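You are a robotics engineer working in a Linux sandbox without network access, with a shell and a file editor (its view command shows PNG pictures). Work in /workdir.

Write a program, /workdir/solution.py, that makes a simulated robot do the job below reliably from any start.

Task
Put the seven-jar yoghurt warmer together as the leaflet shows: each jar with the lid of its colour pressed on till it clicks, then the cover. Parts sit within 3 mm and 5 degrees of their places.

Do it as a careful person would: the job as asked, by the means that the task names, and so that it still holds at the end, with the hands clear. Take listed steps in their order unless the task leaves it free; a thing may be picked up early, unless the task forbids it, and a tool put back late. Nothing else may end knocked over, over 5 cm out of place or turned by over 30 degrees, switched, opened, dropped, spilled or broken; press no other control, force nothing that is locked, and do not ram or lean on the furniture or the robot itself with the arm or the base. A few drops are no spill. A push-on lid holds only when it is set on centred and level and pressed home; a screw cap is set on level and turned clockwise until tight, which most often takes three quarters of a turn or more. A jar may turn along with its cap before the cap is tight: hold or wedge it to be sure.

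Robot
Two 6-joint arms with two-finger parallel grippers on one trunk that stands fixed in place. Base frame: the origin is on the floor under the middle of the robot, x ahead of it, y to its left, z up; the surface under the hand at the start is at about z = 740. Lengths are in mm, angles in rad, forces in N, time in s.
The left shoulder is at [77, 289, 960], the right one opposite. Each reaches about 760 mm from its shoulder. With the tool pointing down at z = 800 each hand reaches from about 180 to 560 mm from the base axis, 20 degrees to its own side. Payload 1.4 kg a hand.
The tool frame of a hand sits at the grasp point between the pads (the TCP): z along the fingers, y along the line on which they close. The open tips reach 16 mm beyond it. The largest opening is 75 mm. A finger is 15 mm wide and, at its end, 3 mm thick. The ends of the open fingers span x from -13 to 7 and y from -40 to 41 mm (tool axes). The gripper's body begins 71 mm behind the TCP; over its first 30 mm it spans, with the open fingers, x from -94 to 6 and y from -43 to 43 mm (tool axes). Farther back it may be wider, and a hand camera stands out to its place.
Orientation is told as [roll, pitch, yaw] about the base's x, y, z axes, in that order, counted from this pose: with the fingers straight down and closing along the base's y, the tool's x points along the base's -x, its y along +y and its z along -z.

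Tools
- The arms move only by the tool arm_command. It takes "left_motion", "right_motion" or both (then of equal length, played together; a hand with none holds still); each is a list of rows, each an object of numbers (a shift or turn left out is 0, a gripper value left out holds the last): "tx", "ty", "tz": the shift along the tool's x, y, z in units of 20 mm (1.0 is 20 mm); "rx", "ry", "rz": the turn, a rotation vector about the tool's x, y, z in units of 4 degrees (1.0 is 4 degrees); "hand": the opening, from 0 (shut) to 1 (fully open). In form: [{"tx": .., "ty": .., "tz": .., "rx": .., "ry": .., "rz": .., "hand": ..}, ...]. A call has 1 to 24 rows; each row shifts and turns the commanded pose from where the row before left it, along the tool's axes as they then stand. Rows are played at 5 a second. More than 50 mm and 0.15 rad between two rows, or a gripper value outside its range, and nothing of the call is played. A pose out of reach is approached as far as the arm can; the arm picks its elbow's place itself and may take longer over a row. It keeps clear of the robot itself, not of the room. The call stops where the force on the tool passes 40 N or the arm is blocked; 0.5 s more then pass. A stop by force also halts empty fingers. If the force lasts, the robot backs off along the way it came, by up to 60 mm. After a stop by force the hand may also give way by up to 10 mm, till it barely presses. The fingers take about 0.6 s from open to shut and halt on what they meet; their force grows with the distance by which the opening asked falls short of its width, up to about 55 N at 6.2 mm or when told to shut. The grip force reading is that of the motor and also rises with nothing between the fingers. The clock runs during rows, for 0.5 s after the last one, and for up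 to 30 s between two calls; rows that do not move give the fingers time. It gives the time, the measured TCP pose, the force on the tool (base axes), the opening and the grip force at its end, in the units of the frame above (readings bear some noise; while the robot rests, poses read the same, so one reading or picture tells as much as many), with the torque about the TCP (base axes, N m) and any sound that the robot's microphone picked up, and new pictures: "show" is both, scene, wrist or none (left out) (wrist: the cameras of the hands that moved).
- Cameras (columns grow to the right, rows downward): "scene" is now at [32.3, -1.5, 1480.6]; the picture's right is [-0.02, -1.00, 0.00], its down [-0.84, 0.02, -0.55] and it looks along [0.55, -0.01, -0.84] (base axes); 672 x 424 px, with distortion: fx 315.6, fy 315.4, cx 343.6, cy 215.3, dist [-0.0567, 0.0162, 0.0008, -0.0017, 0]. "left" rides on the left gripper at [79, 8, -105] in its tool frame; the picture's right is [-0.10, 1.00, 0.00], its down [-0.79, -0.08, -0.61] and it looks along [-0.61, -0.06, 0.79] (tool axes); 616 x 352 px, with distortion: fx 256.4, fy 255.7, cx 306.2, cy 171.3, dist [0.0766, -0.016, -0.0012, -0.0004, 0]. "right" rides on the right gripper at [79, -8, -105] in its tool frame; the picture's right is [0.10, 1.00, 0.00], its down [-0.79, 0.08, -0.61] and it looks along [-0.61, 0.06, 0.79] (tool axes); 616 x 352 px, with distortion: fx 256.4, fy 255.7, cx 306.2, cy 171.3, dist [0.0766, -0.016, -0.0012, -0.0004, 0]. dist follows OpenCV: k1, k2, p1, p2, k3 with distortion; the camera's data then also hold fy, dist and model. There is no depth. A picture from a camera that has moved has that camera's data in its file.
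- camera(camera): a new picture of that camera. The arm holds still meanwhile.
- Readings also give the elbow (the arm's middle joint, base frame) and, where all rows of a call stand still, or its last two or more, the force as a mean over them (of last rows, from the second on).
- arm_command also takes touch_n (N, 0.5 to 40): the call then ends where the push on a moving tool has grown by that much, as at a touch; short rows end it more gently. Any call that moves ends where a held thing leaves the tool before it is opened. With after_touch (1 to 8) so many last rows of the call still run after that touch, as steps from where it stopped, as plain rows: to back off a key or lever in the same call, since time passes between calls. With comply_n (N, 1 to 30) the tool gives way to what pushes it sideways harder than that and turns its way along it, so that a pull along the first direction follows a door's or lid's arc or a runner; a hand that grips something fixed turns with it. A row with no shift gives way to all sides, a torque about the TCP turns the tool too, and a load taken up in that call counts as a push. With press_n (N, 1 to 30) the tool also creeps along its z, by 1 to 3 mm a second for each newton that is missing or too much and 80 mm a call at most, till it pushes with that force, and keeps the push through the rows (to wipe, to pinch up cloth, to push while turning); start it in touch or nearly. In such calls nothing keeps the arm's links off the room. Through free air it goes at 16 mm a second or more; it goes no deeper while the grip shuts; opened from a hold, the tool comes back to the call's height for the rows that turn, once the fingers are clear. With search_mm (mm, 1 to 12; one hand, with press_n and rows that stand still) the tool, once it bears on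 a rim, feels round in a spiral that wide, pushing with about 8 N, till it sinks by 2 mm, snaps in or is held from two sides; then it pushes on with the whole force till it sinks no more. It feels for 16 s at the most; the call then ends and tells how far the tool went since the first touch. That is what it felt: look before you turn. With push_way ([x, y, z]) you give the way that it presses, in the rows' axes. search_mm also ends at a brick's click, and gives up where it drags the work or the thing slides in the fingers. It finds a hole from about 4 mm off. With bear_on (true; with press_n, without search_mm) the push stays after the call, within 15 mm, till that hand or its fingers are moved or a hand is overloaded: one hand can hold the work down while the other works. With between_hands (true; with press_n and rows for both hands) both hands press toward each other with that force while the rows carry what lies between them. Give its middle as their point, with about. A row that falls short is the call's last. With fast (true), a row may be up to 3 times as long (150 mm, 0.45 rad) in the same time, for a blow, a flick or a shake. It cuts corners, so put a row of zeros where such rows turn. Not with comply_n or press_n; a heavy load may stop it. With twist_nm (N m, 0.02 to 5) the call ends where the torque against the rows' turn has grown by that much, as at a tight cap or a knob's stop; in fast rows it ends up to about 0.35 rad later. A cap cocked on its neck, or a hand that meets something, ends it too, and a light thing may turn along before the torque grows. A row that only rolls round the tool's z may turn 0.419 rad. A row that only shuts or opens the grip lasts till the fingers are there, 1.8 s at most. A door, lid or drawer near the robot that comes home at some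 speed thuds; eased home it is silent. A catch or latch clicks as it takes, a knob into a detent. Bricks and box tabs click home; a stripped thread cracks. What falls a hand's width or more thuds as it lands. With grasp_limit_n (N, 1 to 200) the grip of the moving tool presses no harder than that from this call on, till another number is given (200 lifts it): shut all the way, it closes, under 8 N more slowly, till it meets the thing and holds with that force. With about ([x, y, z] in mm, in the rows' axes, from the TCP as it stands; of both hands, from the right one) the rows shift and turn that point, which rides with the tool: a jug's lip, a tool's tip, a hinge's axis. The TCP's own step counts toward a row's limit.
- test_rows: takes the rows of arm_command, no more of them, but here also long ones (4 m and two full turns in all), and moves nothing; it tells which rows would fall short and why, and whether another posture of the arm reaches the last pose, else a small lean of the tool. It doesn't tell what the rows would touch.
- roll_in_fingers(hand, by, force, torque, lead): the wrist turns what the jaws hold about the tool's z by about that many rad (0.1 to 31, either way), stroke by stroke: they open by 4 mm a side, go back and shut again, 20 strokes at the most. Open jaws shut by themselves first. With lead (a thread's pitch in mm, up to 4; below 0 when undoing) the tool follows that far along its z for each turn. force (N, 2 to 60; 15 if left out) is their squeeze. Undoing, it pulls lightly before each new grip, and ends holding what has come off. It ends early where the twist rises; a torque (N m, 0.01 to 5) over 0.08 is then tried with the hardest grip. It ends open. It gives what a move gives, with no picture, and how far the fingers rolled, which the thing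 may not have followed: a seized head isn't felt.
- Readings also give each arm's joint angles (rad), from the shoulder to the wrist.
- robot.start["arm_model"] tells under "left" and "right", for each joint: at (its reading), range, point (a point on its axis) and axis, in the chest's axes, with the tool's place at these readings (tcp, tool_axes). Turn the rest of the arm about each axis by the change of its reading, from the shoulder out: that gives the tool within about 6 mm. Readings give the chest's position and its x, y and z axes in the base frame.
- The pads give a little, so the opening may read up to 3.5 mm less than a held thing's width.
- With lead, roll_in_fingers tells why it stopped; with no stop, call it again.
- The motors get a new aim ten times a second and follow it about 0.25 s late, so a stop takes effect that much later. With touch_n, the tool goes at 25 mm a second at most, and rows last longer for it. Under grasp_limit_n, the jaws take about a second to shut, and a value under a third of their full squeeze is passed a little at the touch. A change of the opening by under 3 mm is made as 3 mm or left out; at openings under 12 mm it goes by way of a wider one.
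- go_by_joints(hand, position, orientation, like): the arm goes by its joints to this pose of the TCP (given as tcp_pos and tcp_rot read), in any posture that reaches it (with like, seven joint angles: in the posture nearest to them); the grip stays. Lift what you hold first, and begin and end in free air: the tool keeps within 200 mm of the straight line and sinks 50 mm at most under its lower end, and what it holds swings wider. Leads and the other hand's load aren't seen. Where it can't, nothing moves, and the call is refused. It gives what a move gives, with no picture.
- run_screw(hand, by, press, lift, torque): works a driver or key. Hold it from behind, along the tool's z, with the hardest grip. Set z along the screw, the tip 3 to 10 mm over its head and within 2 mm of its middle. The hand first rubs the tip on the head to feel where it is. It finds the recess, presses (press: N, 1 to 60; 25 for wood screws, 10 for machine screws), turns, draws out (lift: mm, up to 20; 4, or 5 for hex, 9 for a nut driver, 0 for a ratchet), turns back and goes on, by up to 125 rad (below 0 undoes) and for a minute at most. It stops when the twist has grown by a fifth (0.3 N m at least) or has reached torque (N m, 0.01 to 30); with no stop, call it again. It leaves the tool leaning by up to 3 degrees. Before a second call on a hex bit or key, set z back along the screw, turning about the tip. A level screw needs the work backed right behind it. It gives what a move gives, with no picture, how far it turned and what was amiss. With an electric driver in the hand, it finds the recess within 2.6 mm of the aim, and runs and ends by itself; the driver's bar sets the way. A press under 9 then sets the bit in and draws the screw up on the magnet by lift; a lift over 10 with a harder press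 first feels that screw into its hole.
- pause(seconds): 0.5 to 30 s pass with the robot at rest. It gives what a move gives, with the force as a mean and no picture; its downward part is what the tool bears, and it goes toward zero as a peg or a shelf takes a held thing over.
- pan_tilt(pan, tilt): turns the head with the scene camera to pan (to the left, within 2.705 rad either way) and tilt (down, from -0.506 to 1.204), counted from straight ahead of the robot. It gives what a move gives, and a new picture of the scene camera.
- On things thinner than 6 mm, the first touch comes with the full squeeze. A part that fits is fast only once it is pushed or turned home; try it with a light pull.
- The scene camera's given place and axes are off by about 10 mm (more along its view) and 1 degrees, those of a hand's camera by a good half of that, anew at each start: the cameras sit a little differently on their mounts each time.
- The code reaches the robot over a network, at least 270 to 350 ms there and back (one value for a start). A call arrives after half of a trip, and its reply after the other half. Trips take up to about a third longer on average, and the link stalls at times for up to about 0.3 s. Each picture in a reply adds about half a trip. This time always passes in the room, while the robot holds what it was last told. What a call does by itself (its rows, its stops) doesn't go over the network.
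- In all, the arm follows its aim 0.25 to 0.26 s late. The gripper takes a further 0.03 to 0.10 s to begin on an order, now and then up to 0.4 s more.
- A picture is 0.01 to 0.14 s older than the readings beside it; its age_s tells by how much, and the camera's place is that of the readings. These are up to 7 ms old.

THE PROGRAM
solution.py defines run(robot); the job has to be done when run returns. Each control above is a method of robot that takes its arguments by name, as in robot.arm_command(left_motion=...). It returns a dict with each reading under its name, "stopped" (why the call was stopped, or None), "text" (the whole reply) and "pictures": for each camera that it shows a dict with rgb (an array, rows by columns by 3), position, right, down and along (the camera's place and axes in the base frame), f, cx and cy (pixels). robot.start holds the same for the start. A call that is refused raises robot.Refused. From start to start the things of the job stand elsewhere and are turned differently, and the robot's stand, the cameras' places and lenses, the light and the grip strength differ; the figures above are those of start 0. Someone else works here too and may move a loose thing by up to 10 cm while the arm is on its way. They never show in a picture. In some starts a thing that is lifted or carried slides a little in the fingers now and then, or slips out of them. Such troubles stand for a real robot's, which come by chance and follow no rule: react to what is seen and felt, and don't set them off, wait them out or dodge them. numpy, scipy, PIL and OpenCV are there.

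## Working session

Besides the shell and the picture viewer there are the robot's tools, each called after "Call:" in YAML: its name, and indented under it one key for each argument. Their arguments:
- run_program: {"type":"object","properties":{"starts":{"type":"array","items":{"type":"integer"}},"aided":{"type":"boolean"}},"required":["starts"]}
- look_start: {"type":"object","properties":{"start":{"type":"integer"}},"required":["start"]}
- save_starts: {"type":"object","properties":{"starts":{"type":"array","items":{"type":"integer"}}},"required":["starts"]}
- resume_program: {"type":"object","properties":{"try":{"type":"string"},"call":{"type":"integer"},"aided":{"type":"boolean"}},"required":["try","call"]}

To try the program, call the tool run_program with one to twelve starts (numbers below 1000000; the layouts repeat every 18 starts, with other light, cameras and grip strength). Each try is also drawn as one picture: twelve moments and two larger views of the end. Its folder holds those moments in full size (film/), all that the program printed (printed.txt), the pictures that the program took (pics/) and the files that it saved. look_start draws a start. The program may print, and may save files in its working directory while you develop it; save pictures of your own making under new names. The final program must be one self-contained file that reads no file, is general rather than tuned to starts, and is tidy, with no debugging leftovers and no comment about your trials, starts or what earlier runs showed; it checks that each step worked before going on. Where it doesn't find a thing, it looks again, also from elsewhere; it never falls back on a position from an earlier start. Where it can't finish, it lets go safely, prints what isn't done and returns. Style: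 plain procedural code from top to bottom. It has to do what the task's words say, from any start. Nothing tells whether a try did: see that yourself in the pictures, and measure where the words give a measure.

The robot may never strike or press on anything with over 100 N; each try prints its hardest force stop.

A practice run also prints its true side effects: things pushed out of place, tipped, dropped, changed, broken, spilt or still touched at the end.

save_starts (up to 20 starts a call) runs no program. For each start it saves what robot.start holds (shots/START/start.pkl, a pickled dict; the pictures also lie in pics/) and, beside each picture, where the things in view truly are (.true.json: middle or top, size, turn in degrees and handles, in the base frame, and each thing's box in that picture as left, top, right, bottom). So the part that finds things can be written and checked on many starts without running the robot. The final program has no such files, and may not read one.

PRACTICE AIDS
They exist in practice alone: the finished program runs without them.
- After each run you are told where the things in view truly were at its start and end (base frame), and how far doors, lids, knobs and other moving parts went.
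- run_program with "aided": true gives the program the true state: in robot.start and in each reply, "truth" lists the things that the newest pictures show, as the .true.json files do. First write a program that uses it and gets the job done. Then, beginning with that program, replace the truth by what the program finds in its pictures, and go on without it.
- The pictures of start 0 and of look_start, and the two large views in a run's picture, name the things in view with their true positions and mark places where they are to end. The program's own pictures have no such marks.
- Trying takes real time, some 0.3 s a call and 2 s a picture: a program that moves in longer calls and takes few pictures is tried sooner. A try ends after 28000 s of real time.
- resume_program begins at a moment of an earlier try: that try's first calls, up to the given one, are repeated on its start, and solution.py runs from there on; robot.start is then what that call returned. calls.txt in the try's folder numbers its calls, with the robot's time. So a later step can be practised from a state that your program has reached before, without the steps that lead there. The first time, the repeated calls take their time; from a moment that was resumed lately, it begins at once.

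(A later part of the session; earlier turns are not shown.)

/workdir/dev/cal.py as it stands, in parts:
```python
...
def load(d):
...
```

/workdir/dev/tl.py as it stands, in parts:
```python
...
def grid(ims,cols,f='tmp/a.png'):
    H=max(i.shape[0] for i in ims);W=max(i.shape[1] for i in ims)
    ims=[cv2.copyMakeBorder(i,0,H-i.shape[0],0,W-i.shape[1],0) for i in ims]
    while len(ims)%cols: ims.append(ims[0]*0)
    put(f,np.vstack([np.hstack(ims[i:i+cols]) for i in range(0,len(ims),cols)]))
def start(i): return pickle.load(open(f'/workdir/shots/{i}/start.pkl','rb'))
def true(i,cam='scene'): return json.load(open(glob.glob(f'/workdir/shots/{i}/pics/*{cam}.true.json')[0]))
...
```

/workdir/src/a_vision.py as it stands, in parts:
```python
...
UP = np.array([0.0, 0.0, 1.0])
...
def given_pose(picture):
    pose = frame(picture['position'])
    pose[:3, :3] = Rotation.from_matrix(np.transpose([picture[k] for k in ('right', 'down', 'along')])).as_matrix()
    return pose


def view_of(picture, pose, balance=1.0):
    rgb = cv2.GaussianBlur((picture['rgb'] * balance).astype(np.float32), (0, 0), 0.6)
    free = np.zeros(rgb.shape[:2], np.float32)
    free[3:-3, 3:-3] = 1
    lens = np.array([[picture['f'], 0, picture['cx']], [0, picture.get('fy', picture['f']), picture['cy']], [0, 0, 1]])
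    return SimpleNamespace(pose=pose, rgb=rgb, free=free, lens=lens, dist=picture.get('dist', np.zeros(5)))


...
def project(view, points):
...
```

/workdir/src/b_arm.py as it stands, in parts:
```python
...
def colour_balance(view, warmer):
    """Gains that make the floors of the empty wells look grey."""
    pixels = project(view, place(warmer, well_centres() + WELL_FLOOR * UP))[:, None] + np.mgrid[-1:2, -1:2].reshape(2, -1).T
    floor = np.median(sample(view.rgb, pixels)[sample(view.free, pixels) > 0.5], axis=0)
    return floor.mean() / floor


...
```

```bash
cd /workdir && cat src/b_arm.py && cat dev/mk.sh dev/wrap.py dev/tl.py dev/d1.py
```

```text
# ---------------------------------------------------------------- arms

FULL_OPENING = 75.0
STRETCH_LIMIT = 503.0
SAFE_Z = 890.0
TOOL_DOWN = np.diag([-1.0, 1.0, -1.0])


class Trouble(Exception):
    """A step did not work."""


def tool_pose(arm):
    pose = frame(arm.reply[arm.name + '_tcp_pos'])
    pose[:3, :3] = Rotation.from_euler('xyz', arm.reply[arm.name + '_tcp_rot']).as_matrix() @ TOOL_DOWN
    return pose


def chain(arm, angles):
    """The tool's pose in the chest's axes at these joint angles."""
    pose = np.eye(4)
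    for axis, point, change in zip(arm.model['axis'], arm.model['point'], np.subtract(angles, arm.model['at'])):
        pose = pose @ frame(point, np.multiply(axis, change)) @ frame(np.negative(point))
    return pose @ frame(arm.model['tcp'], turn_of(np.transpose(arm.model['tool_axes'])))


def tool_to_tip(arm, angles, errors):
    """From the tool as read to the true finger ends; errors are seven joint offsets and a turn of the hand."""
    return np.linalg.inv(chain(arm, angles)) @ chain(arm, np.add(angles, errors[:7])) @ frame((1, 0, 16), errors[7:10])


def take_reply(arm, reply):
    arm.reply = reply
    arm.to_tip = tool_to_tip(arm, reply[arm.name + '_joint angles'], arm.errors)


def tip_pose(arm):
    return tool_pose(arm) @ arm.to_tip


def gap(arm):
    return arm.reply[arm.name + '_finger_gap']


def hand_pose(at, yaw, tilt):
    """The finger ends at a place, closing level, pointing down and by tilt (degrees) toward yaw (rad)."""
    pose = frame(at)
    pose[:3, :3] = Rotation.from_euler('yz', [-np.radians(tilt), yaw]).as_matrix() @ TOOL_DOWN
    return pose


def outward(arm, at):
    return bearing(at - arm.shoulder)


def stretch(arm, goal):
    """How far the wrist would be from the shoulder with the finger ends at the goal."""
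    wrist = place(goal @ np.linalg.inv(arm.to_tip), [-44, 0, -240]) - arm.shoulder
    return np.hypot(np.hypot(wrist[0], wrist[1]) - 20, wrist[2])


def within_reach(arm, goal):
    """The goal, drawn toward the shoulder as far as the arm needs."""
    inward = -3 * heading(outward(arm, goal[:3, 3]))
    for _ in range(100):
        if stretch(arm, goal) < STRETCH_LIMIT:
            break
        goal = shifted(goal, inward)
    return goal


def make_arm(robot, name):
    arm = SimpleNamespace(robot=robot, name=name, model=robot.start['arm_model'][name], errors=np.zeros(10),
                          balance=1.0, held=None)
    take_reply(arm, robot.start)
    base = np.add(robot.start['chest position'], arm.model['point'][0])
    arm.shoulder = np.array([base[0], base[1], robot.start['chest position'][2]])
    arm.eye = np.linalg.inv(tip_pose(arm)) @ given_pose(robot.start['pictures'][name])
    side = np.sign(base[1])
    arm.rest = hand_pose(arm.shoulder + [190, side * 190, 10], side * np.pi / 4, 20)
    return arm


def command(arm, rows, **options):
    """Plays rows, in as many calls as they need; a stop ends them."""
    for first in range(0, len(rows), 24):
        shown = {} if first + 24 >= len(rows) else {'show': 'none'}
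        take_reply(arm, arm.robot.arm_command(**{arm.name + '_motion': rows[first:first + 24], **options, **shown}))
        stop = arm.reply['stopped'] or ('out of reach' in arm.reply['text'] and 'is out of reach')
        if stop:
            return stop
    return None


def rows_to(arm, goals, step):
    """Rows that lead the finger ends from where they are read through the goals, easing in and out."""
    rows, here = [], tool_pose(arm)
    for goal in goals:
        start, end = here, goal @ np.linalg.inv(arm.to_tip)
        way = np.r_[end[:3, 3] - start[:3, 3], turn_of(end @ np.linalg.inv(start))]
        count = int(1.5 * max(np.linalg.norm(way[:3]) / step, np.linalg.norm(way[3:]) / 0.14)) + 1
        for share in np.arange(1, count + 1) / count:
            there = nudged(start, way * share ** 2 * (3 - 2 * share))
            change = np.linalg.inv(here) @ there
            values = np.r_[change[:3, 3] / 20, np.degrees(turn_of(change)) / 4]
            rows.append(dict(zip(('tx', 'ty', 'tz', 'rx', 'ry', 'rz'), values.tolist())))
            here = there
    return rows


def move(arm, *goals, opening=None, step=45, look=False):
    """Moves through free air. With look, returns the hand camera's view from the last goal."""
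    rows = rows_to(arm, goals, step) + [{'tx': 0.0} for _ in range(2 if look or not goals else 0)]
    if opening is not None:
        rows[0]['hand'] = opening / FULL_OPENING
    stop = command(arm, rows, show='wrist' if look else 'none')
    if stop:
        raise Trouble(f'the {arm.name} arm {stop}')
    return hand_view(arm) if look else None


def hand_view(arm):
    """The newest picture of the hand's camera, with the hand itself masked out."""
    tip = tip_pose(arm)
    view = view_of(arm.reply['pictures'][arm.name], tip @ arm.eye, arm.balance)
    base = [[4.2, 61, -66], [4.2, 61, -80], [4.2, 38, -80], [-70, 40, -70]]
    for side in (1, -1):
        finger = np.vstack([FINGER, base]) - [0, (FULL_OPENING - gap(arm)) / 2, 0]
        for part in (finger[1:6], finger[[0, 1, 5, 6, 7, 8, 9]]):
            hide(view, place(tip, part * [1, side, 1]))
    hide(view, place(tip, [[x, y, z] for x in (5, -40) for y in (-45, 45) for z in (-64, -110)]))
    return view


def travel(arm, goal, **options):
    """Rises to a safe height, crosses over and comes down onto the goal."""
    above = [within_reach(arm, shifted(pose, UP * (SAFE_Z - pose[2, 3])))
             for pose in (tip_pose(arm), goal) if pose[2, 3] < SAFE_Z - 15]
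    return move(arm, *above, within_reach(arm, goal), **options)


# ---------------------------------------------------------------- calibration

def colour_balance(view, warmer):
    """Gains that make the floors of the empty wells look grey."""
    pixels = project(view, place(warmer, well_centres() + WELL_FLOOR * UP))[:, None] + np.mgrid[-1:2, -1:2].reshape(2, -1).T
    floor = np.median(sample(view.rgb, pixels)[sample(view.free, pixels) > 0.5], axis=0)
    return floor.mean() / floor


def calibrate_fingers(arm, views):
    """Finds where the camera sits relative to the open fingers."""
    found = []
    for view in views:
        bare = SimpleNamespace(**{**vars(view), 'pose': arm.eye, 'free': np.ones_like(view.free)})
        pose, support = fit(bare, finger_outline, 'dark', np.eye(4), [5, 5, 6, 0.7, 0.7, 0.7])
        if support > 0.7:
            found.append(np.r_[pose[:3, 3], turn_of(pose)])
    if not found:
        raise Trouble(f'the {arm.name} camera does not show its fingers')
    middle = np.median(found, axis=0)
    arm.eye = np.linalg.inv(frame(middle[:3], middle[3:])) @ arm.eye


def calibrate_arm(arm, warmer):
    """Looks at the empty warmer from several sides and finds how the true hand lies off its readings."""
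    centre, sights = warmer[:3, 3], []
    yaw = outward(arm, centre)
    for turn, tilt, back, height in [(0, 22, 110, 180), (-25, 30, 110, 140), (0, 32, 50, 140), (25, 22, 110, 150)]:
        facing = yaw + np.radians(turn)
        goal = hand_pose(centre - back * heading(facing) + height * UP, facing, tilt)
        view = travel(arm, goal, opening=FULL_OPENING, look=True)
        if not sights:
            calibrate_fingers(arm, [view, view_of(arm.robot.start['pictures'][arm.name], arm.eye)])
            view = hand_view(arm)
        pose, support = find_warmer(view, centre, (60, 60))
        if support > 0.5:
            sixths = np.rint(turn_of(warmer @ np.linalg.inv(pose))[2] / (np.pi / 3))
            pose = pose @ frame(turn=sixths * np.pi / 3 * UP)
            sights.append(SimpleNamespace(tool=tool_pose(arm), angles=arm.reply[arm.name + '_joint angles'],
                                          warmer=np.linalg.inv(tip_pose(arm)) @ pose, gains=colour_balance(view, pose)))
    if len(sights) < 2:
        raise Trouble(f'the {arm.name} camera does not find the warmer')

    def standing(x):
        return nudged(warmer, np.r_[x[10:12], 0, 0, 0, x[12]])

    def misfit(x):
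        errors = [np.linalg.inv(standing(x)) @ s.tool @ tool_to_tip(arm, s.angles, x) @ s.warmer for s in sights]
        tcp_error = place(tool_to_tip(arm, sights[0].angles, x), [-1, 0, -16])
        return np.r_[np.ravel([np.r_[e[:3, 3] / [1.5, 1.5, 1], turn_of(e) / 0.007] for e in errors]),
                     x[:7] / 0.05, x[7:10] / 0.01, tcp_error / 4]

    solved = least_squares(misfit, np.zeros(13), loss='soft_l1'); x = solved.x
    arm.errors = x[:10]
    take_reply(arm, arm.reply)
    arm.balance = np.median([s.gains for s in sights], axis=0)
    print('cal', arm.name, len(sights), np.degrees(x[:7]).round(1), standing(x)[:2, 3].round(1), 'res', abs(solved.fun[:-13]).max().round(1), arm.balance.round(2))
    return standing(x)


def scene_view(robot, pose=None, balance=1.0):
    picture = robot.camera(camera='scene')['pictures']['scene']
    return view_of(picture, given_pose(picture) if pose is None else pose, balance)


def survey_warmer(view):
    """Finds the warmer in the head's picture; its x axis points at the label."""
    pose, support = find_warmer(view, np.array([480.0, 0.0, TABLE_Z]), (170, 330))
    if support < 0.45:
        return None
    yaws = turn_of(pose)[2] + np.arange(6) * np.pi / 3
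    patch = 120 * heading(yaws[:, None, None] + np.linspace(-0.25, 0.25, 9)[:, None]) + np.arange(8, 36, 4)[:, None] * UP
    blue = sample(likeness(view, 'blue'), project(view, pose[:3, 3] + patch)).mean((1, 2))
    print('label', blue.round(2))
    return frame(pose[:3, 3], yaws[blue.argmax()] * UP) if blue.max() > 0.1 else None
#!/bin/sh
cd /workdir; cat src/a_vision.py src/b_arm.py "$@" > solution.py; python3 -c "import solution"; rm -rf __pycache__


# ---- development recorder
import pickle as _pickle, time as _time, traceback as _tb, zlib as _zlib
_LOG, _FITS = [], []
def _strip(r):
    r = dict(r); r['pictures'] = {k: {**{a: b for a, b in p.items() if a != 'rgb'}, 'crc': _zlib.crc32(np.ascontiguousarray(p['rgb']))} for k, p in (r.get('pictures') or {}).items()}
    return r
class _Rec:
    def __init__(s, robot): s._r = robot; s.start = robot.start; s.Refused = robot.Refused; _LOG.append(('start', {}, _strip(robot.start)))
    def __getattr__(s, name):
        def call(**kw):
            r = getattr(s._r, name)(**kw); _LOG.append((name, kw, _strip(r))); return r
        return call
_view_of, _fit, _run = view_of, fit, run
def view_of(picture, *a, **k):
    v = _view_of(picture, *a, **k); v.crc = _zlib.crc32(np.ascontiguousarray(picture['rgb'])); v.balance = a[1] if len(a) > 1 else 1.0; return v
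def fit(view, outline, colour, guess, spread, *a, **k):
    pose, support = _fit(view, outline, colour, guess, spread, *a, **k)
    name = [n for n, o in globals().items() if o is outline]
    _FITS.append(dict(call=len(_LOG) - 1, crc=view.crc, cam=view.pose.copy(), balance=view.balance, free=np.packbits(view.free > .5), shape=name[0] if name else '?',
                      colour=colour, guess=guess.copy(), spread=list(spread), pose=pose.copy(), support=support, by=[f.name for f in _tb.extract_stack()[-4:-1]],
                      points=outline(place(np.linalg.inv(pose), view.pose[:3, 3]))))
    return pose, support
def run(robot):
    t = _time.process_time()
    try:
        _run(_Rec(robot))
    finally:
        for f in _FITS: f['free'] = _zlib.compress(f['free'].tobytes())
        _pickle.dump((_LOG, _FITS), open('rec.pkl', 'wb')); print('cpu %.0f' % (_time.process_time() - t))
import sys,pickle,json,glob,time,os
sys.path[:0]=['/workdir/src','/workdir/dev']
import numpy as np, cv2
np.set_printoptions(suppress=True,linewidth=200,precision=2)
from a_vision import *
def put(f,im): cv2.imwrite(f,np.ascontiguousarray(im[...,::-1]).astype('u1'))
def show(view,items,sc=2,up=True,box=None,label=''):
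    o=cv2.resize(np.clip(view.rgb,0,255).astype('u1'),None,fx=sc,fy=sc,interpolation=cv2.INTER_CUBIC); allp=[]
    for k,(outline,pose) in enumerate(items):
        pts,_,kinds=outline(place(np.linalg.inv(pose),view.pose[:3,3])); u=project(view,place(pose,pts)); fr=sample(view.free,u)>.5; allp.append(u)
        for p,f in zip(u,fr):
            if abs(p).max()<3000: cv2.circle(o,tuple(np.round(((p+.5)*sc-.5)*16).astype(int)),14,[(255,0,255),(0,255,255),(255,255,0)][k%3] if f else (0,0,255),-1,cv2.LINE_AA,4)
    if box is not None:
        a=np.vstack(allp); c=(a.min(0)+a.max(0))/2*sc; o=cv2.getRectSubPix(o,box,(float(round(c[0]))+.5,float(round(c[1]))+.5))
    o=o[::-1,::-1].copy() if up else o
    if label: cv2.putText(o,label,(3,14),0,.5,(0,0,0),3); cv2.putText(o,label,(3,14),0,.5,(255,255,0),1)
    return o
def grid(ims,cols,f='tmp/a.png'):
    H=max(i.shape[0] for i in ims);W=max(i.shape[1] for i in ims)
    ims=[cv2.copyMakeBorder(i,0,H-i.shape[0],0,W-i.shape[1],0) for i in ims]
    while len(ims)%cols: ims.append(ims[0]*0)
    put(f,np.vstack([np.hstack(ims[i:i+cols]) for i in range(0,len(ims),cols)]))
def start(i): return pickle.load(open(f'/workdir/shots/{i}/start.pkl','rb'))
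def true(i,cam='scene'): return json.load(open(glob.glob(f'/workdir/shots/{i}/pics/*{cam}.true.json')[0]))
def shape_fit(make,x0,sel,spread=(3,3,3,1,1,0),widths=(4,3,2,1.5,1.5),prior=None):
    x=np.array(x0,float); n=len(x)
    for w in widths:
        A=[];B=[];W=[]
        O=make(*x); rowsA=[]
        for k,(v,P,col) in enumerate(sel):
            eye=place(np.linalg.inv(P),v.pose[:3,3]); pts,ah,kinds=O(eye)
            seen=sample(v.free,project(v,place(P,pts)))>.5
            u,nn,kk,sl=edge_lines(v,O,P); off,pr=edge_profiles(v,col,u,nn,kk,w+.5)
            pk=pr[:,1:-1].argmax(1)+1; a,b,c=(pr[np.arange(len(pk)),pk+j] for j in(-1,0,1))
            m=off[pk]+.25*np.clip((c-a)/np.maximum(2*b-a-c,1e-6),-1,1)
            J=np.zeros((len(u),n+6*len(sel))); J[:,n+6*k:n+6*k+6]=sl
            for j in range(n):
                y=x.copy(); y[j]+=1e-4; p2=make(*y)(eye)[0]
                J[:,j]=((project(v,place(P,p2))[seen]-u)*nn).sum(1)/1e-4
            A.append(J);B.append(m);W.append(b*(b>=np.maximum(a,c))*(b>.1))
        A,B,W=np.vstack(A),np.concatenate(B),np.concatenate(W)
        sp=np.r_[np.full(n,10.) if prior is None else prior,np.tile(np.r_[spread[:3],np.radians(spread[3:])]+1e-6,len(sel))]; d=np.zeros(len(sp))
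        for _ in range(10):
            t=W/(.25+(B-A@d)**2); d=np.linalg.solve((A.T*t)@A+np.diag(4/sp**2),A.T@(t*B))
        x+=d[:n]
        for k,s in enumerate(sel): s[1]=nudged(s[1],d[n+6*k:n+6*k+6])
        print(x,np.median(abs(B-A@d)[W>0]).round(3))
    return x
import zlib
class Run:
    def __init__(s,d):
        s.d=glob.glob(f'/workdir/runs/{d:03d}_*')[0] if isinstance(d,int) else d
        s.log,s.fits=pickle.load(open(s.d+'/rec.pkl','rb')); s.files=None
        s.pics={p['crc']:p for _,_,r in s.log for p in r['pictures'].values()}
    def index(s):
        if s.files is None:
            f=s.d+'/crc.pkl'
            if not os.path.exists(f): pickle.dump({zlib.crc32(np.ascontiguousarray(cv2.imread(g)[...,::-1])):g for g in glob.glob(s.d+'/pics/*.png')},open(f,'wb'))
            s.files=pickle.load(open(f,'rb'))
        return s.files
    def pic(s,crc): return dict(s.pics[crc],rgb=cv2.imread(s.index()[crc])[...,::-1].copy())
    def view(s,f):
        v=view_of(s.pic(f['crc']),f['cam'],f['balance']); v.free=np.unpackbits(np.frombuffer(zlib.decompress(f['free']),'u1'))[:v.free.size].reshape(v.free.shape).astype('f4'); return v
    def show(s,fs,sc=1,box=None,label=None):
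        fs=fs if isinstance(fs,list) else [fs]; v=s.view(fs[0])
        return show(v,[((lambda e,f=f:f['points']),f['pose']) for f in fs],sc,v.rgb.shape[0]==352,box,label or '%d '%fs[0]['call']+' '.join('%.2f'%f['support'] for f in fs))


import pickle
def run(robot):
    R, Lf = make_arm(robot, 'right'), make_arm(robot, 'left')
    out = {}
    def keep(tag, arm):
        out[tag] = dict(reply=arm.reply, name=arm.name, to_tip=arm.to_tip, eye=arm.eye, balance=arm.balance)
    def tr(name, y=-1):
        return [np.array(t['centre']) for t in T if name in t['name'] and t['centre'][1]*y > 0]
    try:
        move(Lf, Lf.rest); move(R, R.rest)
        r = robot.camera(camera='scene'); out['scene'] = r; T = r['truth']
        view = view_of(r['pictures']['scene'], given_pose(r['pictures']['scene']))
        W = survey_warmer(view); out['Ws'] = W.copy(); W[2, 3] = TABLE_Z
        out['Wr'] = calibrate_arm(R, W); keep('rcal', R)
        for tag, p, h, tilt in [('wj', tr('white banded')[0], 110, 20), ('wj2', tr('white banded')[0], 60, 25), ('wl', tr('white snap')[0], 130, 25)]:
            y = outward(R, p); travel(R, hand_pose(p + h*UP - (h-50)*heading(y)*.7, y, tilt), look=True); keep(tag, R)
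        travel(R, R.rest)
        out['Wl'] = calibrate_arm(Lf, W); keep('lcal', Lf)
        c = tr('cover', 1)[0]; c[2] = 750; y = outward(Lf, c)
        for tag, b, h, tilt, dy in [('k1', 90, 170, 15, 0), ('k2', 20, 130, 25, -.3), ('k3', 0, 110, 15, .3), ('k4', 140, 120, 35, -.3)]:
            travel(Lf, hand_pose(c + h*UP - b*heading(y+dy), y+dy, tilt), look=True); keep(tag, Lf)
    finally:
        pickle.dump(out, open('log.pkl', 'wb'))
```

```bash
cd /workdir && cat dev/cal.py; cat tmp/h2.py; cat tmp/h5.py; cat tmp/h4.py; cat tmp/k1.py | head -50; python3 - <<'E'
import json,glob
t=json.load(open(glob.glob('shots/0/pics/*scene.true.json')[0]))
for x in t['things']: print(x)
print([k for k in t])
E
```

```text
# offline: recalibrated views of the survey run
import sys; sys.path.insert(0,'/workdir/dev')
from tl import *
from xlib import meas,T_of
exec(open('/workdir/src/b_arm.py').read())
def load(d):
    R=Run(d); o=pickle.load(open(d+'/log.pkl','rb')); V={}
    for h in('right','left'):
        arm=SimpleNamespace(name=h,model=R.log[0][2]['arm_model'][h],eye=o[h[0]+'cal']['eye'],balance=o[h[0]+'cal']['balance'])
        F={f['call']:f for f in R.fits if f['shape']=='warmer_outline' and h in R.log[f['call']][2]['pictures']}
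        S=[(T_of(*meas(R.log[c][2],h)),np.array(R.log[c][2][h+'_joint angles']),np.linalg.inv(f['cam'])@f['pose']) for c,f in F.items()]
        W0=list(F.values())[0]['pose']; yaw=turn_of(W0)[2]
        def mis(x):
            W=np.linalg.inv(frame([W0[0,3]+x[10],W0[1,3]+x[11],740],(yaw+x[12])*UP))
            E=[W@T@tool_to_tip(arm,q,x)@arm.eye@C for T,q,C in S]
            return np.r_[np.ravel([np.r_[e[:3, 3] / [1.5, 1.5, 1], turn_of(e) / 0.007] for e in E]),x[:7] / 0.05, x[7:10] / 0.01, place(tool_to_tip(arm,S[0][1], x), [-1, 0, -16]) / 4]
        arm.errors=least_squares(mis,np.zeros(13)).x[:10]
        for k,e in o.items():
            if isinstance(e,dict) and e.get('name')==h: take_reply(arm,e['reply']); V[k]=(hand_view(arm),e['reply']['truth'])
    return R,o,V
if __name__=='__main__':
    pickle.dump({d:load(d)[1:] for d in sorted(glob.glob('/workdir/runs/013_*')) if not d.endswith('start2')},open('/workdir/tmp/cal.pkl','wb'))
import sys; sys.path.insert(0,'dev')
from tl import *
import a_vision as A
W=pickle.load(open('tmp/sw.pkl','rb')); ims=[]; R={}
def like(v,col):
    if col!='white': return likeness(v,col)
    return ramp(v.rgb.min(-1)/cv2.GaussianBlur(v.rgb.max(-1),(0,0),12),.5,1.1)
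def scan2(view, outline, colour, centre, half, cell):
    xs, ys = (np.arange(-h, h + 0.1, cell) for h in half)
    spots = centre + np.stack(np.meshgrid(xs, ys, [0.0], indexing='ij'), -1)[:, :, 0]
    points, ahead, kinds = outline(view.pose[:3, 3] - spots)
    u, n = (np.moveaxis(part, 2, 0) for part in edge_pixels(view, points + spots[:, :, None], ahead + spots[:, :, None]))
    L=like(view,colour); o=kinds==OWN
    c=(sample(L,u[o]-1.7*n[o])-sample(L,u[o]+1.7*n[o]))
    k=len(c)//4
    e=evidence(view,colour,u,n,kinds*0+PLAIN,1.3)
    return spots,c.mean(0),e.mean(0),np.sort(c,0)[:len(c)*2//3].mean(0)
for i in range(18):
    s=start(i); v=view_of(s['pictures']['scene'],np.eye(4)); T=true(i)['things']
    w=[t for t in T if t['name']=='jar warmer'][0]
    v.pose[:3,3]+=np.r_[w['centre'][:2],740]-W[i][:3,3]
    for kind,O,key in(('jar',JAR,'banded'),('lid',LID,'snap')):
      for col in('white','red','green'):
        sp,c,e,c2=scan2(v,O,col,np.array([480,-440,750.]),[200,220],4)
        tr=np.array([t['centre'][:2] for t in T if key in t['name'] and col in t['name'] and t['centre'][1]<0])
        ot=np.array([t['centre'][:2] for t in T if t['centre'][1]<0 and (kind=='jar' and ('snap' in t['name'] or col=='white'))]+[[0,0]]); 
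        for nm,sc in(('c',c),('c2',c2),('ce',c2*e*3)):
            pk=(sc==maximum_filter(sc,9)); P=sp[pk]; S=sc[pk]
            d=np.linalg.norm(P[:,None,:2]-tr,axis=-1); far=(d.min(1)>=45)&(np.linalg.norm(P[:,None,:2]-ot,axis=-1).min(1)>45)&(np.linalg.norm(P[:,:2]-w['centre'][:2],axis=-1)>140)
            R.setdefault((kind,col,nm),[]).append((min(S[d[:,k]<20].max(initial=0) for k in range(len(tr))),S[far].max()))
    ims.append(cv2.resize(cv2.getRectSubPix(like(v,'white')*255,(150,110),tuple(project(v,np.array([520,-460,770.])))),None,fx=3,fy=3)[...,None].repeat(3,2))
for k,r in R.items(): r=np.array(r); print(k,'true min %.2f med %.2f  false max %.2f  worst ratio %.2f'%(r[:,0].min(),np.median(r[:,0]),r[:,1].max(),(r[:,1]/r[:,0]).max()))
import sys; sys.path.insert(0,'dev')
from tl import *
from vis0 import heat,row,peaks
C=pickle.load(open('tmp/cal.pkl','rb')); sel=[];G=[]
def K(r0,z0,r1,z1,r2,h=94): return round_shape([('near', OWN, r0, z0), ('far', OWN, r2, h), ('brim', PLAIN, r2, h),('right', OWN, r0,z0,r1,z1), ('left', OWN, r1,z1,r0,z0)], 0.3, 2.0)
x=[10,72,15,90,13.3]
for d,(o,V) in C.items():
    for k in('k1','k2','k3','k4'):
        v,T=V[k]; g=np.r_[[t for t in T if 'cover' in t['name']][0]['centre'][:2],750]
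        P,sup=fit(v,K(*x),'blue',frame(g),[6,6,1,0,0,0]); sel.append([v,P,'blue']); G.append(g); print(P[:3,3]-g,round(sup,2),end=';')
print()
x=shape_fit(K,x,sel,(5,5,.2,0,0,0),(3,2,1.5,1.5),np.array([5,5,5,.01,5]))
print(np.array([s[1][:3,3]-g for s,g in zip(sel,G)]).T)
ims=[show(v,[(K(*x),P)],3,box=(200,230)) for v,P,c in sel[:8]]
def heats(sel,rs,zs,rr,k=3,px=12):
  ims=[]
  for part in('near','far','side'):
    M=0
    for v,P,c in sel:
        e=place(np.linalg.inv(P),v.pose[:3,3]); az=bearing(e)
        a=az+{'near':np.linspace(-1.3,1.3,40),'far':np.pi+np.linspace(-1.8,1.8,40),'side':np.array([-1,1])*np.arccos(min(rr/np.hypot(*e[:2]),1))}[part]
        X=heading(a)[:,None,None]*rs[None,None,:,None]+zs[None,:,None,None]*UP
        A=X+(UP*.1 if part=='side' else heading(a+np.pi/2)[:,None,None]*.1)
        u,n=edge_pixels(v,place(P,X),place(P,A)); M=M+(evidence(v,c,u,n,np.full(len(a),PLAIN),.6)*sample(v.free,u)).mean(0)
    ims.append(heat(M,rs*k,zs,px,5)); print(part,peaks(M,rs,zs,8))
  return row(ims)
h1=heats(sel,np.arange(4,20.01,.1),np.arange(66,98,.1),25,1,16)
h2=heats(sel,np.arange(95,125.01,.25),np.arange(-6,80,.25),117,1,9)
grid(ims,8,'tmp/b.png'); b=cv2.imread('tmp/b.png')[...,::-1]; put('tmp/a.png',np.vstack([cv2.copyMakeBorder(i,0,0,0,1700-i.shape[1],0) for i in (b,row([h1,h2]))]))
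pickle.dump(sel,open('tmp/knobs.pkl','wb'))
import sys; sys.path.insert(0,'dev')
from tl import *
from xlib import meas,T_of,fk
TIP=frame((1,0,16))
def chain(m,q):
    T=np.eye(4)
    for a,p,d in zip(m['axis'],m['point'],np.array(q)-m['at']): T=T@frame(p)@frame(turn=np.array(a)*d)@frame(-np.array(p))
    return T@T_of(m['tcp'],Rotation.from_matrix(np.array(m['tool_axes']).T).as_matrix())
for d in sorted(glob.glob('runs/013_*')):
    if d.endswith('start2'): continue
    R=Run(d); o=pickle.load(open(d+'/log.pkl','rb'))
    for h in('right','left'):
        m=R.log[0][2]['arm_model'][h]; eye=o[h[0]+'cal']['eye']
        F={f['call']:f for f in R.fits if f['shape']=='warmer_outline' and h in R.log[f['call']][2]['pictures']}
        S=[(T_of(*meas(R.log[c][2],h)),np.array(R.log[c][2][h+'_joint angles']),np.linalg.inv(f['cam'])@f['pose']) for c,f in F.items()]
        W0=list(F.values())[0]['pose']; yaw=turn_of(W0)[2]
        w=[t for t in o['scene']['truth'] if t['name']=='jar warmer'][0]['centre']
        def err(x):
            W=np.linalg.inv(frame([W0[0,3]+x[7],W0[1,3]+x[8],740],(yaw+x[9])*UP))
            E=[W@T@np.linalg.inv(chain(m,q))@chain(m,q+x[:7])@TIP@frame(turn=x[10:13])@eye@C for T,q,C in S]
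            return np.array([np.r_[e[:3,3],np.degrees(turn_of(e))] for e in E])
        s=least_squares(lambda x:np.r_[(err(x)/[1.5,1.5,1,.4,.4,.4]).ravel(),x[:7]/np.array([.003,.01,.01,.015,.04,.04,.04]),x[10:13]/.01],np.zeros(13))
        print(d[-7:],h[0],np.delete(np.degrees(s.x[:7]),2),np.degrees(s.x[10:]),'W',W0[:2,3]+s.x[7:9]-w[:2]-[2,0],'res',abs(err(s.x)).max(0))
        for nm,pri in(('anch',[.03,.03,.03,.03,.05,.05,.05]),):
            s=least_squares(lambda x:np.r_[(err(x)/[1.5,1.5,1,.4,.4,.4]).ravel(),x[:7]/np.array(pri),x[10:13]/.01,(W0[:2,3]+x[7:9]-w[:2]-[2,0])],np.zeros(13))
            T,q,C=S[2]; print('    ',np.delete(np.degrees(s.x[:7]),2),'tcp off',(chain(m,q+s.x[:7])-chain(m,q))[:3,3],'res',abs(err(s.x)).max(0))
        s=least_squares(lambda x:np.r_[(err(x)/[1.5,1.5,1,.4,.4,.4]).ravel(),x[:7]/.05,x[10:13]/.01,(chain(m,S[2][1]+x[:7])-chain(m,S[2][1]))[:3,3]/4],np.zeros(13))
        print('     W',W0[:2,3]+s.x[7:9]-w[:2]-[2,0],abs(err(s.x)).max(0))
import sys; sys.path.insert(0,'dev')
from xlib import *
np.set_printoptions(suppress=True,linewidth=160)
for run in ['003_start0','004_start0']:
  L=pickle.load(open(f'runs/{run}/log.pkl','rb')); M=L[0][1]['arm_model']['right']
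  for t,r,c in L[1:]:
    if 'right_tcp_pos' not in r or t[0] in 'Ll': continue
    q=np.array(r['right_joint angles']); T,J=fk(M,q); p,R=meas(r,'right')
    e=np.r_[c['right'][0]-p,Rot.from_matrix(c['right'][1]@R.T).as_rotvec()]; dq=np.linalg.pinv(J)@e
    tau=J[:3].T@np.array(r['right_ft_force'])/1000+J[3:].T@np.array(r['right_moment'])
    if t!='s' or run=='003_start0' and r['time']<30: print(t.ljust(4),'fkerr',(T[:3,3]-p).round(1),'dq mrad',(dq*1000).round()[[0,1,3,4,5,6]],'tau',tau.round(2)[[0,1,3,4,5,6]])
{'name': 'jar warmer', 'centre': [513.0, -122.0, 769.0], 'size': [236.0, 240.0, 58.0], 'yaw': -104.0, 'tilt': 0, 'foot_top_z': [740.0, 798.0], 'box': [344, 165, 432, 247]}
{'name': 'white banded jar', 'centre': [425.0, -343.0, 784.0], 'size': [54.0, 54.0, 68.0], 'yaw': -90.0, 'tilt': 0, 'foot_top_z': [750.0, 818.0], 'box': [462, 213, 492, 243]}
{'name': 'red banded jar', 'centre': [425.0, -421.0, 784.0], 'size': [54.0, 54.0, 68.0], 'yaw': -90.0, 'tilt': 0, 'foot_top_z': [750.0, 818.0], 'box': [491, 213, 522, 242]}
{'name': 'green banded jar', 'centre': [520.0, -343.0, 784.0], 'size': [54.0, 54.0, 68.0], 'yaw': -90.0, 'tilt': 0, 'foot_top_z': [750.0, 818.0], 'box': [455, 183, 482, 212]}
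{'name': 'red banded jar', 'centre': [425.0, -499.0, 784.0], 'size': [54.0, 54.0, 68.0], 'yaw': -90.0, 'tilt': 0, 'foot_top_z': [750.0, 818.0], 'box': [519, 212, 552, 243]}
{'name': 'green banded jar', 'centre': [520.0, -421.0, 784.0], 'size': [54.0, 54.0, 68.0], 'yaw': -90.0, 'tilt': 0, 'foot_top_z': [750.0, 818.0], 'box': [482, 183, 511, 212]}
{'name': 'red banded jar', 'centre': [615.0, -343.0, 784.0], 'size': [54.0, 54.0, 68.0], 'yaw': -90.0, 'tilt': 0, 'foot_top_z': [750.0, 818.0], 'box': [448, 156, 474, 184]}
{'name': 'green banded jar', 'centre': [615.0, -421.0, 784.0], 'size': [54.0, 54.0, 68.0], 'yaw': -90.0, 'tilt': 0, 'foot_top_z': [750.0, 818.0], 'box': [474, 156, 501, 185]}
{'name': 'warmer cover', 'centre': [512.0, 327.0, 797.0], 'size': [234.0, 234.0, 94.0], 'yaw': -93.0, 'tilt': 0, 'foot_top_z': [750.0, 844.0], 'box': [175, 164, 266, 246]}
{'name': 'white snap lid', 'centre': [520.0, -499.0, 756.0], 'size': [58.0, 58.0, 13.0], 'yaw': -90.0, 'tilt': 0, 'foot_top_z': [750.0, 763.0], 'box': [508, 194, 530, 213]}
{'name': 'red snap lid', 'centre': [425.0, -577.0, 756.0], 'size': [58.0, 58.0, 13.0], 'yaw': -90.0, 'tilt': 0, 'foot_top_z': [750.0, 763.0], 'box': [547, 222, 570, 243]}
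{'name': 'green snap lid', 'centre': [520.0, -577.0, 756.0], 'size': [58.0, 58.0, 13.0], 'yaw': -90.0, 'tilt': 0, 'foot_top_z': [750.0, 763.0], 'box': [534, 193, 557, 213]}
{'name': 'red snap lid', 'centre': [411.0, 478.0, 756.0], 'size': [58.0, 58.0, 13.0], 'yaw': -93.0, 'tilt': 0, 'foot_top_z': [750.0, 763.0], 'box': [148, 231, 173, 252]}
{'name': 'green snap lid', 'centre': [615.0, -577.0, 756.0], 'size': [58.0, 58.0, 13.0], 'yaw': -90.0, 'tilt': 0, 'foot_top_z': [750.0, 763.0], 'box': [524, 168, 546, 186]}
{'name': 'red snap lid', 'centre': [615.0, -499.0, 756.0], 'size': [58.0, 58.0, 13.0], 'yaw': -90.0, 'tilt': 0, 'foot_top_z': [750.0, 763.0], 'box': [499, 168, 520, 186]}
{'name': 'green snap lid', 'centre': [627.0, 467.0, 756.0], 'size': [58.0, 58.0, 13.0], 'yaw': -93.0, 'tilt': 0, 'foot_top_z': [750.0, 763.0], 'box': [182, 177, 196, 185]}
['time_s', 'things']
```

View /workdir/start0/pics/000_scene.png

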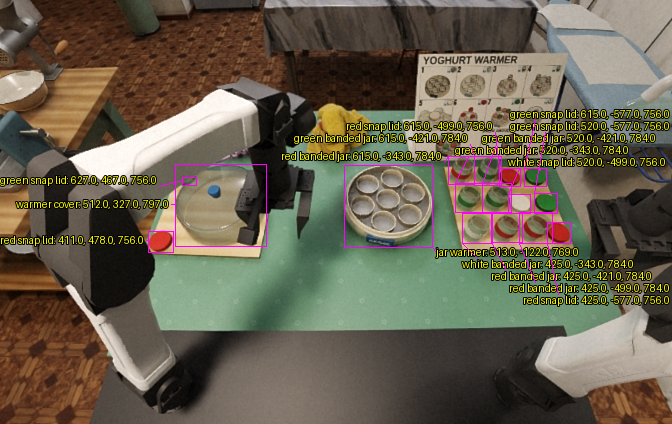

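```bash
cd /workdir && cat > tmp/m1.py <<'E'
import sys; sys.path.insert(0,'dev')
from tl import *
C=pickle.load(open('tmp/cal.pkl','rb')); ims=[]
for d,(o,V) in list(C.items())[:2]:
    for k in('k1','k2','k4'):
        v,T=V[k]; ims.append(np.clip(v.rgb,0,255).astype('u1')[::-1,::-1])
rm=grid(ims,3)
E
rm -f tmp/a.png; python3 tmp/m1.py; cat dev/vis0.py | head -60
```

```text
import numpy as np, cv2, pickle
from scipy.spatial.transform import Rotation as Rot
from scipy.optimize import least_squares
from scipy.ndimage import map_coordinates
def cam_of(p):
    R=np.array([p['right'],p['down'],p['along']],float); u,_,v=np.linalg.svd(R); R=u@v
    return dict(p=np.array(p['position'],float),R=R,K=(p['f'],p['fy'],p['cx'],p['cy']),d=np.array(p['dist'],float))
def proj(c,X):
    Y=(np.asarray(X,float)-c['p'])@c['R'].T
    z=np.maximum(Y[...,2],1); x=Y[...,0]/z; y=Y[...,1]/z; r2=np.minimum(x*x+y*y,3.); k1,k2,p1,p2,k3=c['d']
    g=1+r2*(k1+r2*(k2+r2*k3))
    return np.stack([c['K'][0]*(x*g+2*p1*x*y+p2*(r2+2*x*x))+c['K'][2],c['K'][1]*(y*g+p1*(r2+2*y*y)+2*p2*x*y)+c['K'][3]],-1)
def ray(c,uv):
    K=np.array([[c['K'][0],0,c['K'][2]],[0,c['K'][1],c['K'][3]],[0,0,1]])
    uv=np.asarray(uv,float); xy=cv2.undistortPointsIter(uv.reshape(-1,1,2),K,c['d'],None,None,(3,30,1e-6)).reshape(uv.shape)
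    return np.concatenate([xy,np.ones(uv.shape[:-1]+(1,))],-1)@c['R']
def hit(c,uv,z):
    d=ray(c,uv); return c['p']+d*((z-c['p'][2])/d[...,2])[...,None]
def moved(c,x,piv):
    Q=Rot.from_rotvec(np.radians(x[3:6])).as_matrix()
    return dict(c,p=piv+Q@(c['p']-piv)+x[:3],R=c['R']@Q.T)
def circ(c,r,z,n=60,a0=0,a1=2*np.pi):
    a=np.linspace(a0,a1,n,endpoint=False); return np.stack([c[0]+r*np.cos(a),c[1]+r*np.sin(a),np.full(n,float(z))],-1)
def draw(im,c,Xs,sc=3,col=(255,0,255),up=True):
    o=cv2.resize(im,None,fx=sc,fy=sc,interpolation=cv2.INTER_CUBIC)
    for X in Xs:
        for u in proj(c,X).reshape(-1,2):
            cv2.circle(o,tuple(np.round(((u+.5)*sc-.5)*16).astype(int)),16,col,-1,cv2.LINE_AA,4)
    return o[::-1,::-1].copy() if up else o
def put(f,im): cv2.imwrite(f,np.ascontiguousarray(im[...,::-1]))
def gray(rgb): return np.sqrt(rgb.astype('f4').mean(2)+4)
def samp(im,uv):
    sh=uv.shape[:-1]; u=uv.reshape(-1,2).astype('f4'); n=len(u); m=-(-n//1000)*1000
    w=np.zeros((m,2),'f4'); w[:n]=u; w=w.reshape(-1,1000,2)
    o=cv2.remap(im,w[...,0],w[...,1],cv2.INTER_LINEAR,borderMode=cv2.BORDER_REPLICATE)
    return o.reshape((m,)+im.shape[2:])[:n].reshape(sh+im.shape[2:])
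def ridge_maps(g,sig=1.0,nb=8):
    b=cv2.GaussianBlur(g,(0,0),sig)
    xx=cv2.Sobel(b,-1,2,0,ksize=3)/4; yy=cv2.Sobel(b,-1,0,2,ksize=3)/4; xy=cv2.Sobel(b,-1,1,1,ksize=3)/4
    return [-(xx*np.cos(a)**2+yy*np.sin(a)**2+2*xy*np.cos(a)*np.sin(a)) for a in np.arange(nb)*np.pi/nb]
def normals(c,X,T):
    u=proj(c,X); t=proj(c,X+T*.5)-u; t/=np.linalg.norm(t,axis=-1,keepdims=True)+1e-9
    return u,np.stack([t[...,1],-t[...,0]],-1)
def ring(c,r,z,n):
    X=circ(c,r,z,n); a=np.linspace(0,2*np.pi,n,endpoint=False)
    return X,np.stack([-np.sin(a),np.cos(a),0*a],-1)
def find_ridge(g,u,n,w,free):
    s=np.arange(-w-2,w+2.01,.5); t=np.stack([-n[:,1],n[:,0]],-1)
    P=sum(samp(g,u[:,None]+s[None,:,None]*n[:,None]+k*t[:,None]) for k in (-1,0,1))/3
    r=P[:,4:-4]-np.maximum(P[:,:-8],P[:,8:])*.5-np.minimum(P[:,:-8],P[:,8:])*.5
    r2=P[:,4:-4]-np.maximum(P[:,:-8],P[:,8:])
    r=np.where(r2>0,r,0)
    i=np.clip(r.argmax(1),1,r.shape[1]-2); k=np.arange(len(u)); a,b,c=r[k,i-1],r[k,i],r[k,i+1]
    off=s[4:-4][i]+.25*np.clip((a-c)/np.minimum(a-2*b+c,-1e-6),-1,1)
    ok=(b>.3)&(b>=a)&(b>=c)&(samp(free,u)>.99)
    return u+off[:,None]*n,ok
def heat(M,rs,zs,px=12,tick=5):
    o=cv2.applyColorMap(np.uint8(255*np.clip((M-M.min())/(M.max()-M.min()),0,1)),cv2.COLORMAP_INFERNO)[::-1,:,::-1]
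    o=cv2.resize(o,(int((rs[-1]-rs[0])*px),int((zs[-1]-zs[0])*px)),interpolation=cv2.INTER_CUBIC).copy()
    for r in range(int(rs[0])+1,int(rs[-1])+1):
```

View /workdir/tmp/a.png

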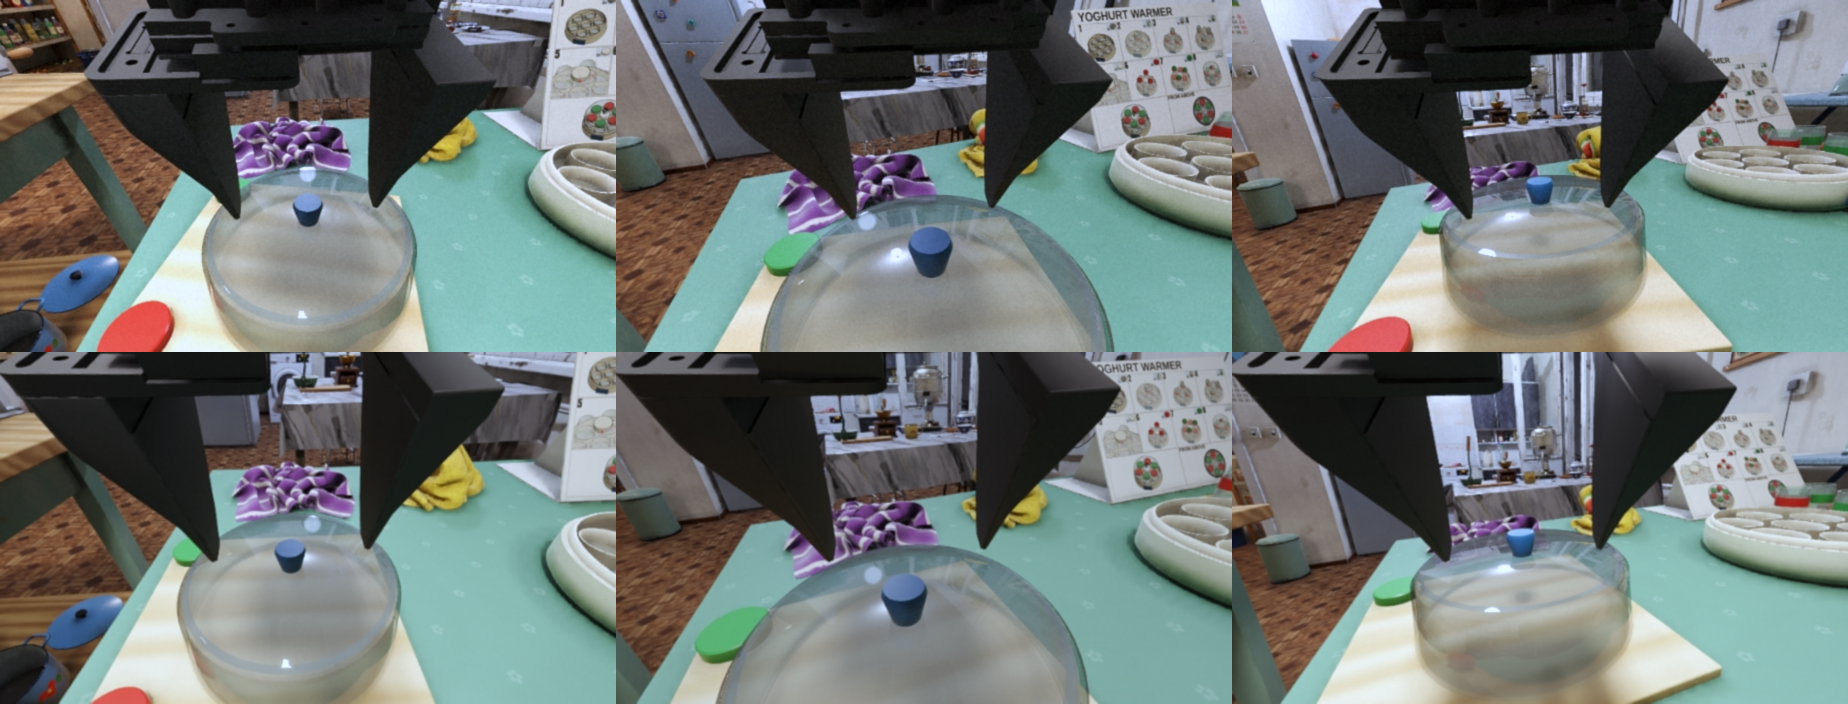

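```bash
cd /workdir && cat > tmp/m2.py <<'E'
import sys; sys.path.insert(0,'dev')
from tl import *
C=pickle.load(open('tmp/cal.pkl','rb')); sel=pickle.load(open('tmp/knobs.pkl','rb'))
k=0
for d,(o,V) in C.items():
    rays=[]
    for t in('k1','k2','k3','k4'):
        v,P,c=sel[k]; k+=1; T=V[t][1]; g=np.r_[[x for x in T if 'cover' in x['name']][0]['centre'][:2],844]
        e=v.pose[:3,3]; p=P[:3,3]+94*UP; rays.append((e,(p-e)/np.linalg.norm(p-e),np.linalg.norm(p-e)))
    A=sum(np.eye(3)-np.outer(u,u) for e,u,_ in rays); b=sum((np.eye(3)-np.outer(u,u))@e for e,u,_ in rays); X=np.linalg.solve(A,b)
    print(d[-7:],X-g,'miss',[round(float(np.linalg.norm(np.cross(X-e,u))),1) for e,u,_ in rays],'scale',np.array([np.linalg.norm(X-e)/l for e,u,l in rays]).round(3), 'true scale',np.array([np.linalg.norm(g-e)/l for e,u,l in rays]).round(3))
E
python3 tmp/m2.py
```

```text
_start1 [ 6.89  1.35 -8.23] miss [1.3, 0.6, 1.3, 1.9] scale [1.05 1.08 1.07 1.09] true scale [1.01 1.02 1.   1.06]
start12 [ 2.24 -1.11 -6.82] miss [0.6, 0.5, 1.1, 1.6] scale [1.05 1.06 1.07 1.08] true scale [1.02 1.03 1.03 1.07]
start13 [-3.88  3.36 -4.42] miss [0.4, 0.5, 1.4, 0.8] scale [1.03 1.04 1.05 1.04] true scale [1.03 1.05 1.05 1.06]
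start16 [ 5.46  1.1  -6.91] miss [1.3, 0.5, 0.7, 0.5] scale [1.04 1.06 1.07 1.08] true scale [1.01 1.02 1.01 1.05]
_start5 [  9.16  -2.   -10.85] miss [1.4, 0.7, 1.6, 2.5] scale [1.07 1.09 1.09 1.12] true scale [1.01 1.01 1.   1.07]
```

```bash
cd /workdir && sed -i "s/^KNOB = .*/KNOB = round_shape([('near', OWN, 10.3, 68.0), ('far', OWN, 14.2, 94.0), ('brim', PLAIN, 14.2, 94.0),/; s/^                    ('right', OWN, 9.0, 72.0, 15.0, 91.0).*/                    ('right', OWN, 10.3, 68.0, 16.1, 90.0), ('left', OWN, 16.1, 90.0, 10.3, 68.0)], 0.27, 2.0)/" src/a_vision.py && cat > tmp/m3.py <<'E'
import sys; sys.path.insert(0,'dev')
from tl import *
exec(open('src/b_arm.py').read())
W=pickle.load(open('tmp/sw.pkl','rb')); ims=[]
for i in range(18):
    s=start(i); p=s['pictures']['scene']; v=view_of(p,given_pose(p)); Wp=W[i]
    b=colour_balance(v,Wp); v=view_of(p,given_pose(p),b); print(i,b.round(2),end='; ')
    if i%2==0: ims.append(cv2.resize(cv2.getRectSubPix(np.clip(p['rgb']*b,0,255).astype('u1'),(140,105),tuple(project(v,np.array([520,-450,770.])))),None,fx=4,fy=4,interpolation=cv2.INTER_CUBIC))
grid(ims,3)
E
rm -f tmp/a.png; python3 tmp/m3.py
```

```text
0 [0.96 1.   1.04]; 1 [1.01 0.99 1.  ]; 2 [0.95 1.   1.06]; 3 [0.96 1.   1.04]; 4 [0.98 1.   1.02]; 5 [0.95 0.98 1.08]; 6 [0.95 1.   1.05]; 7 [0.97 0.97 1.07]; 8 [0.99 1.   1.02]; 9 [0.98 0.98 1.04]; 10 [1. 1. 1.]; 11 [0.94 0.99 1.08]; 12 [1.03 0.99 0.98]; 13 [0.99 1.   1.01]; 14 [0.98 0.99 1.03]; 15 [0.94 1.   1.07]; 16 [1.   1.   0.99]; 17 [0.96 0.99 1.05]; 
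```

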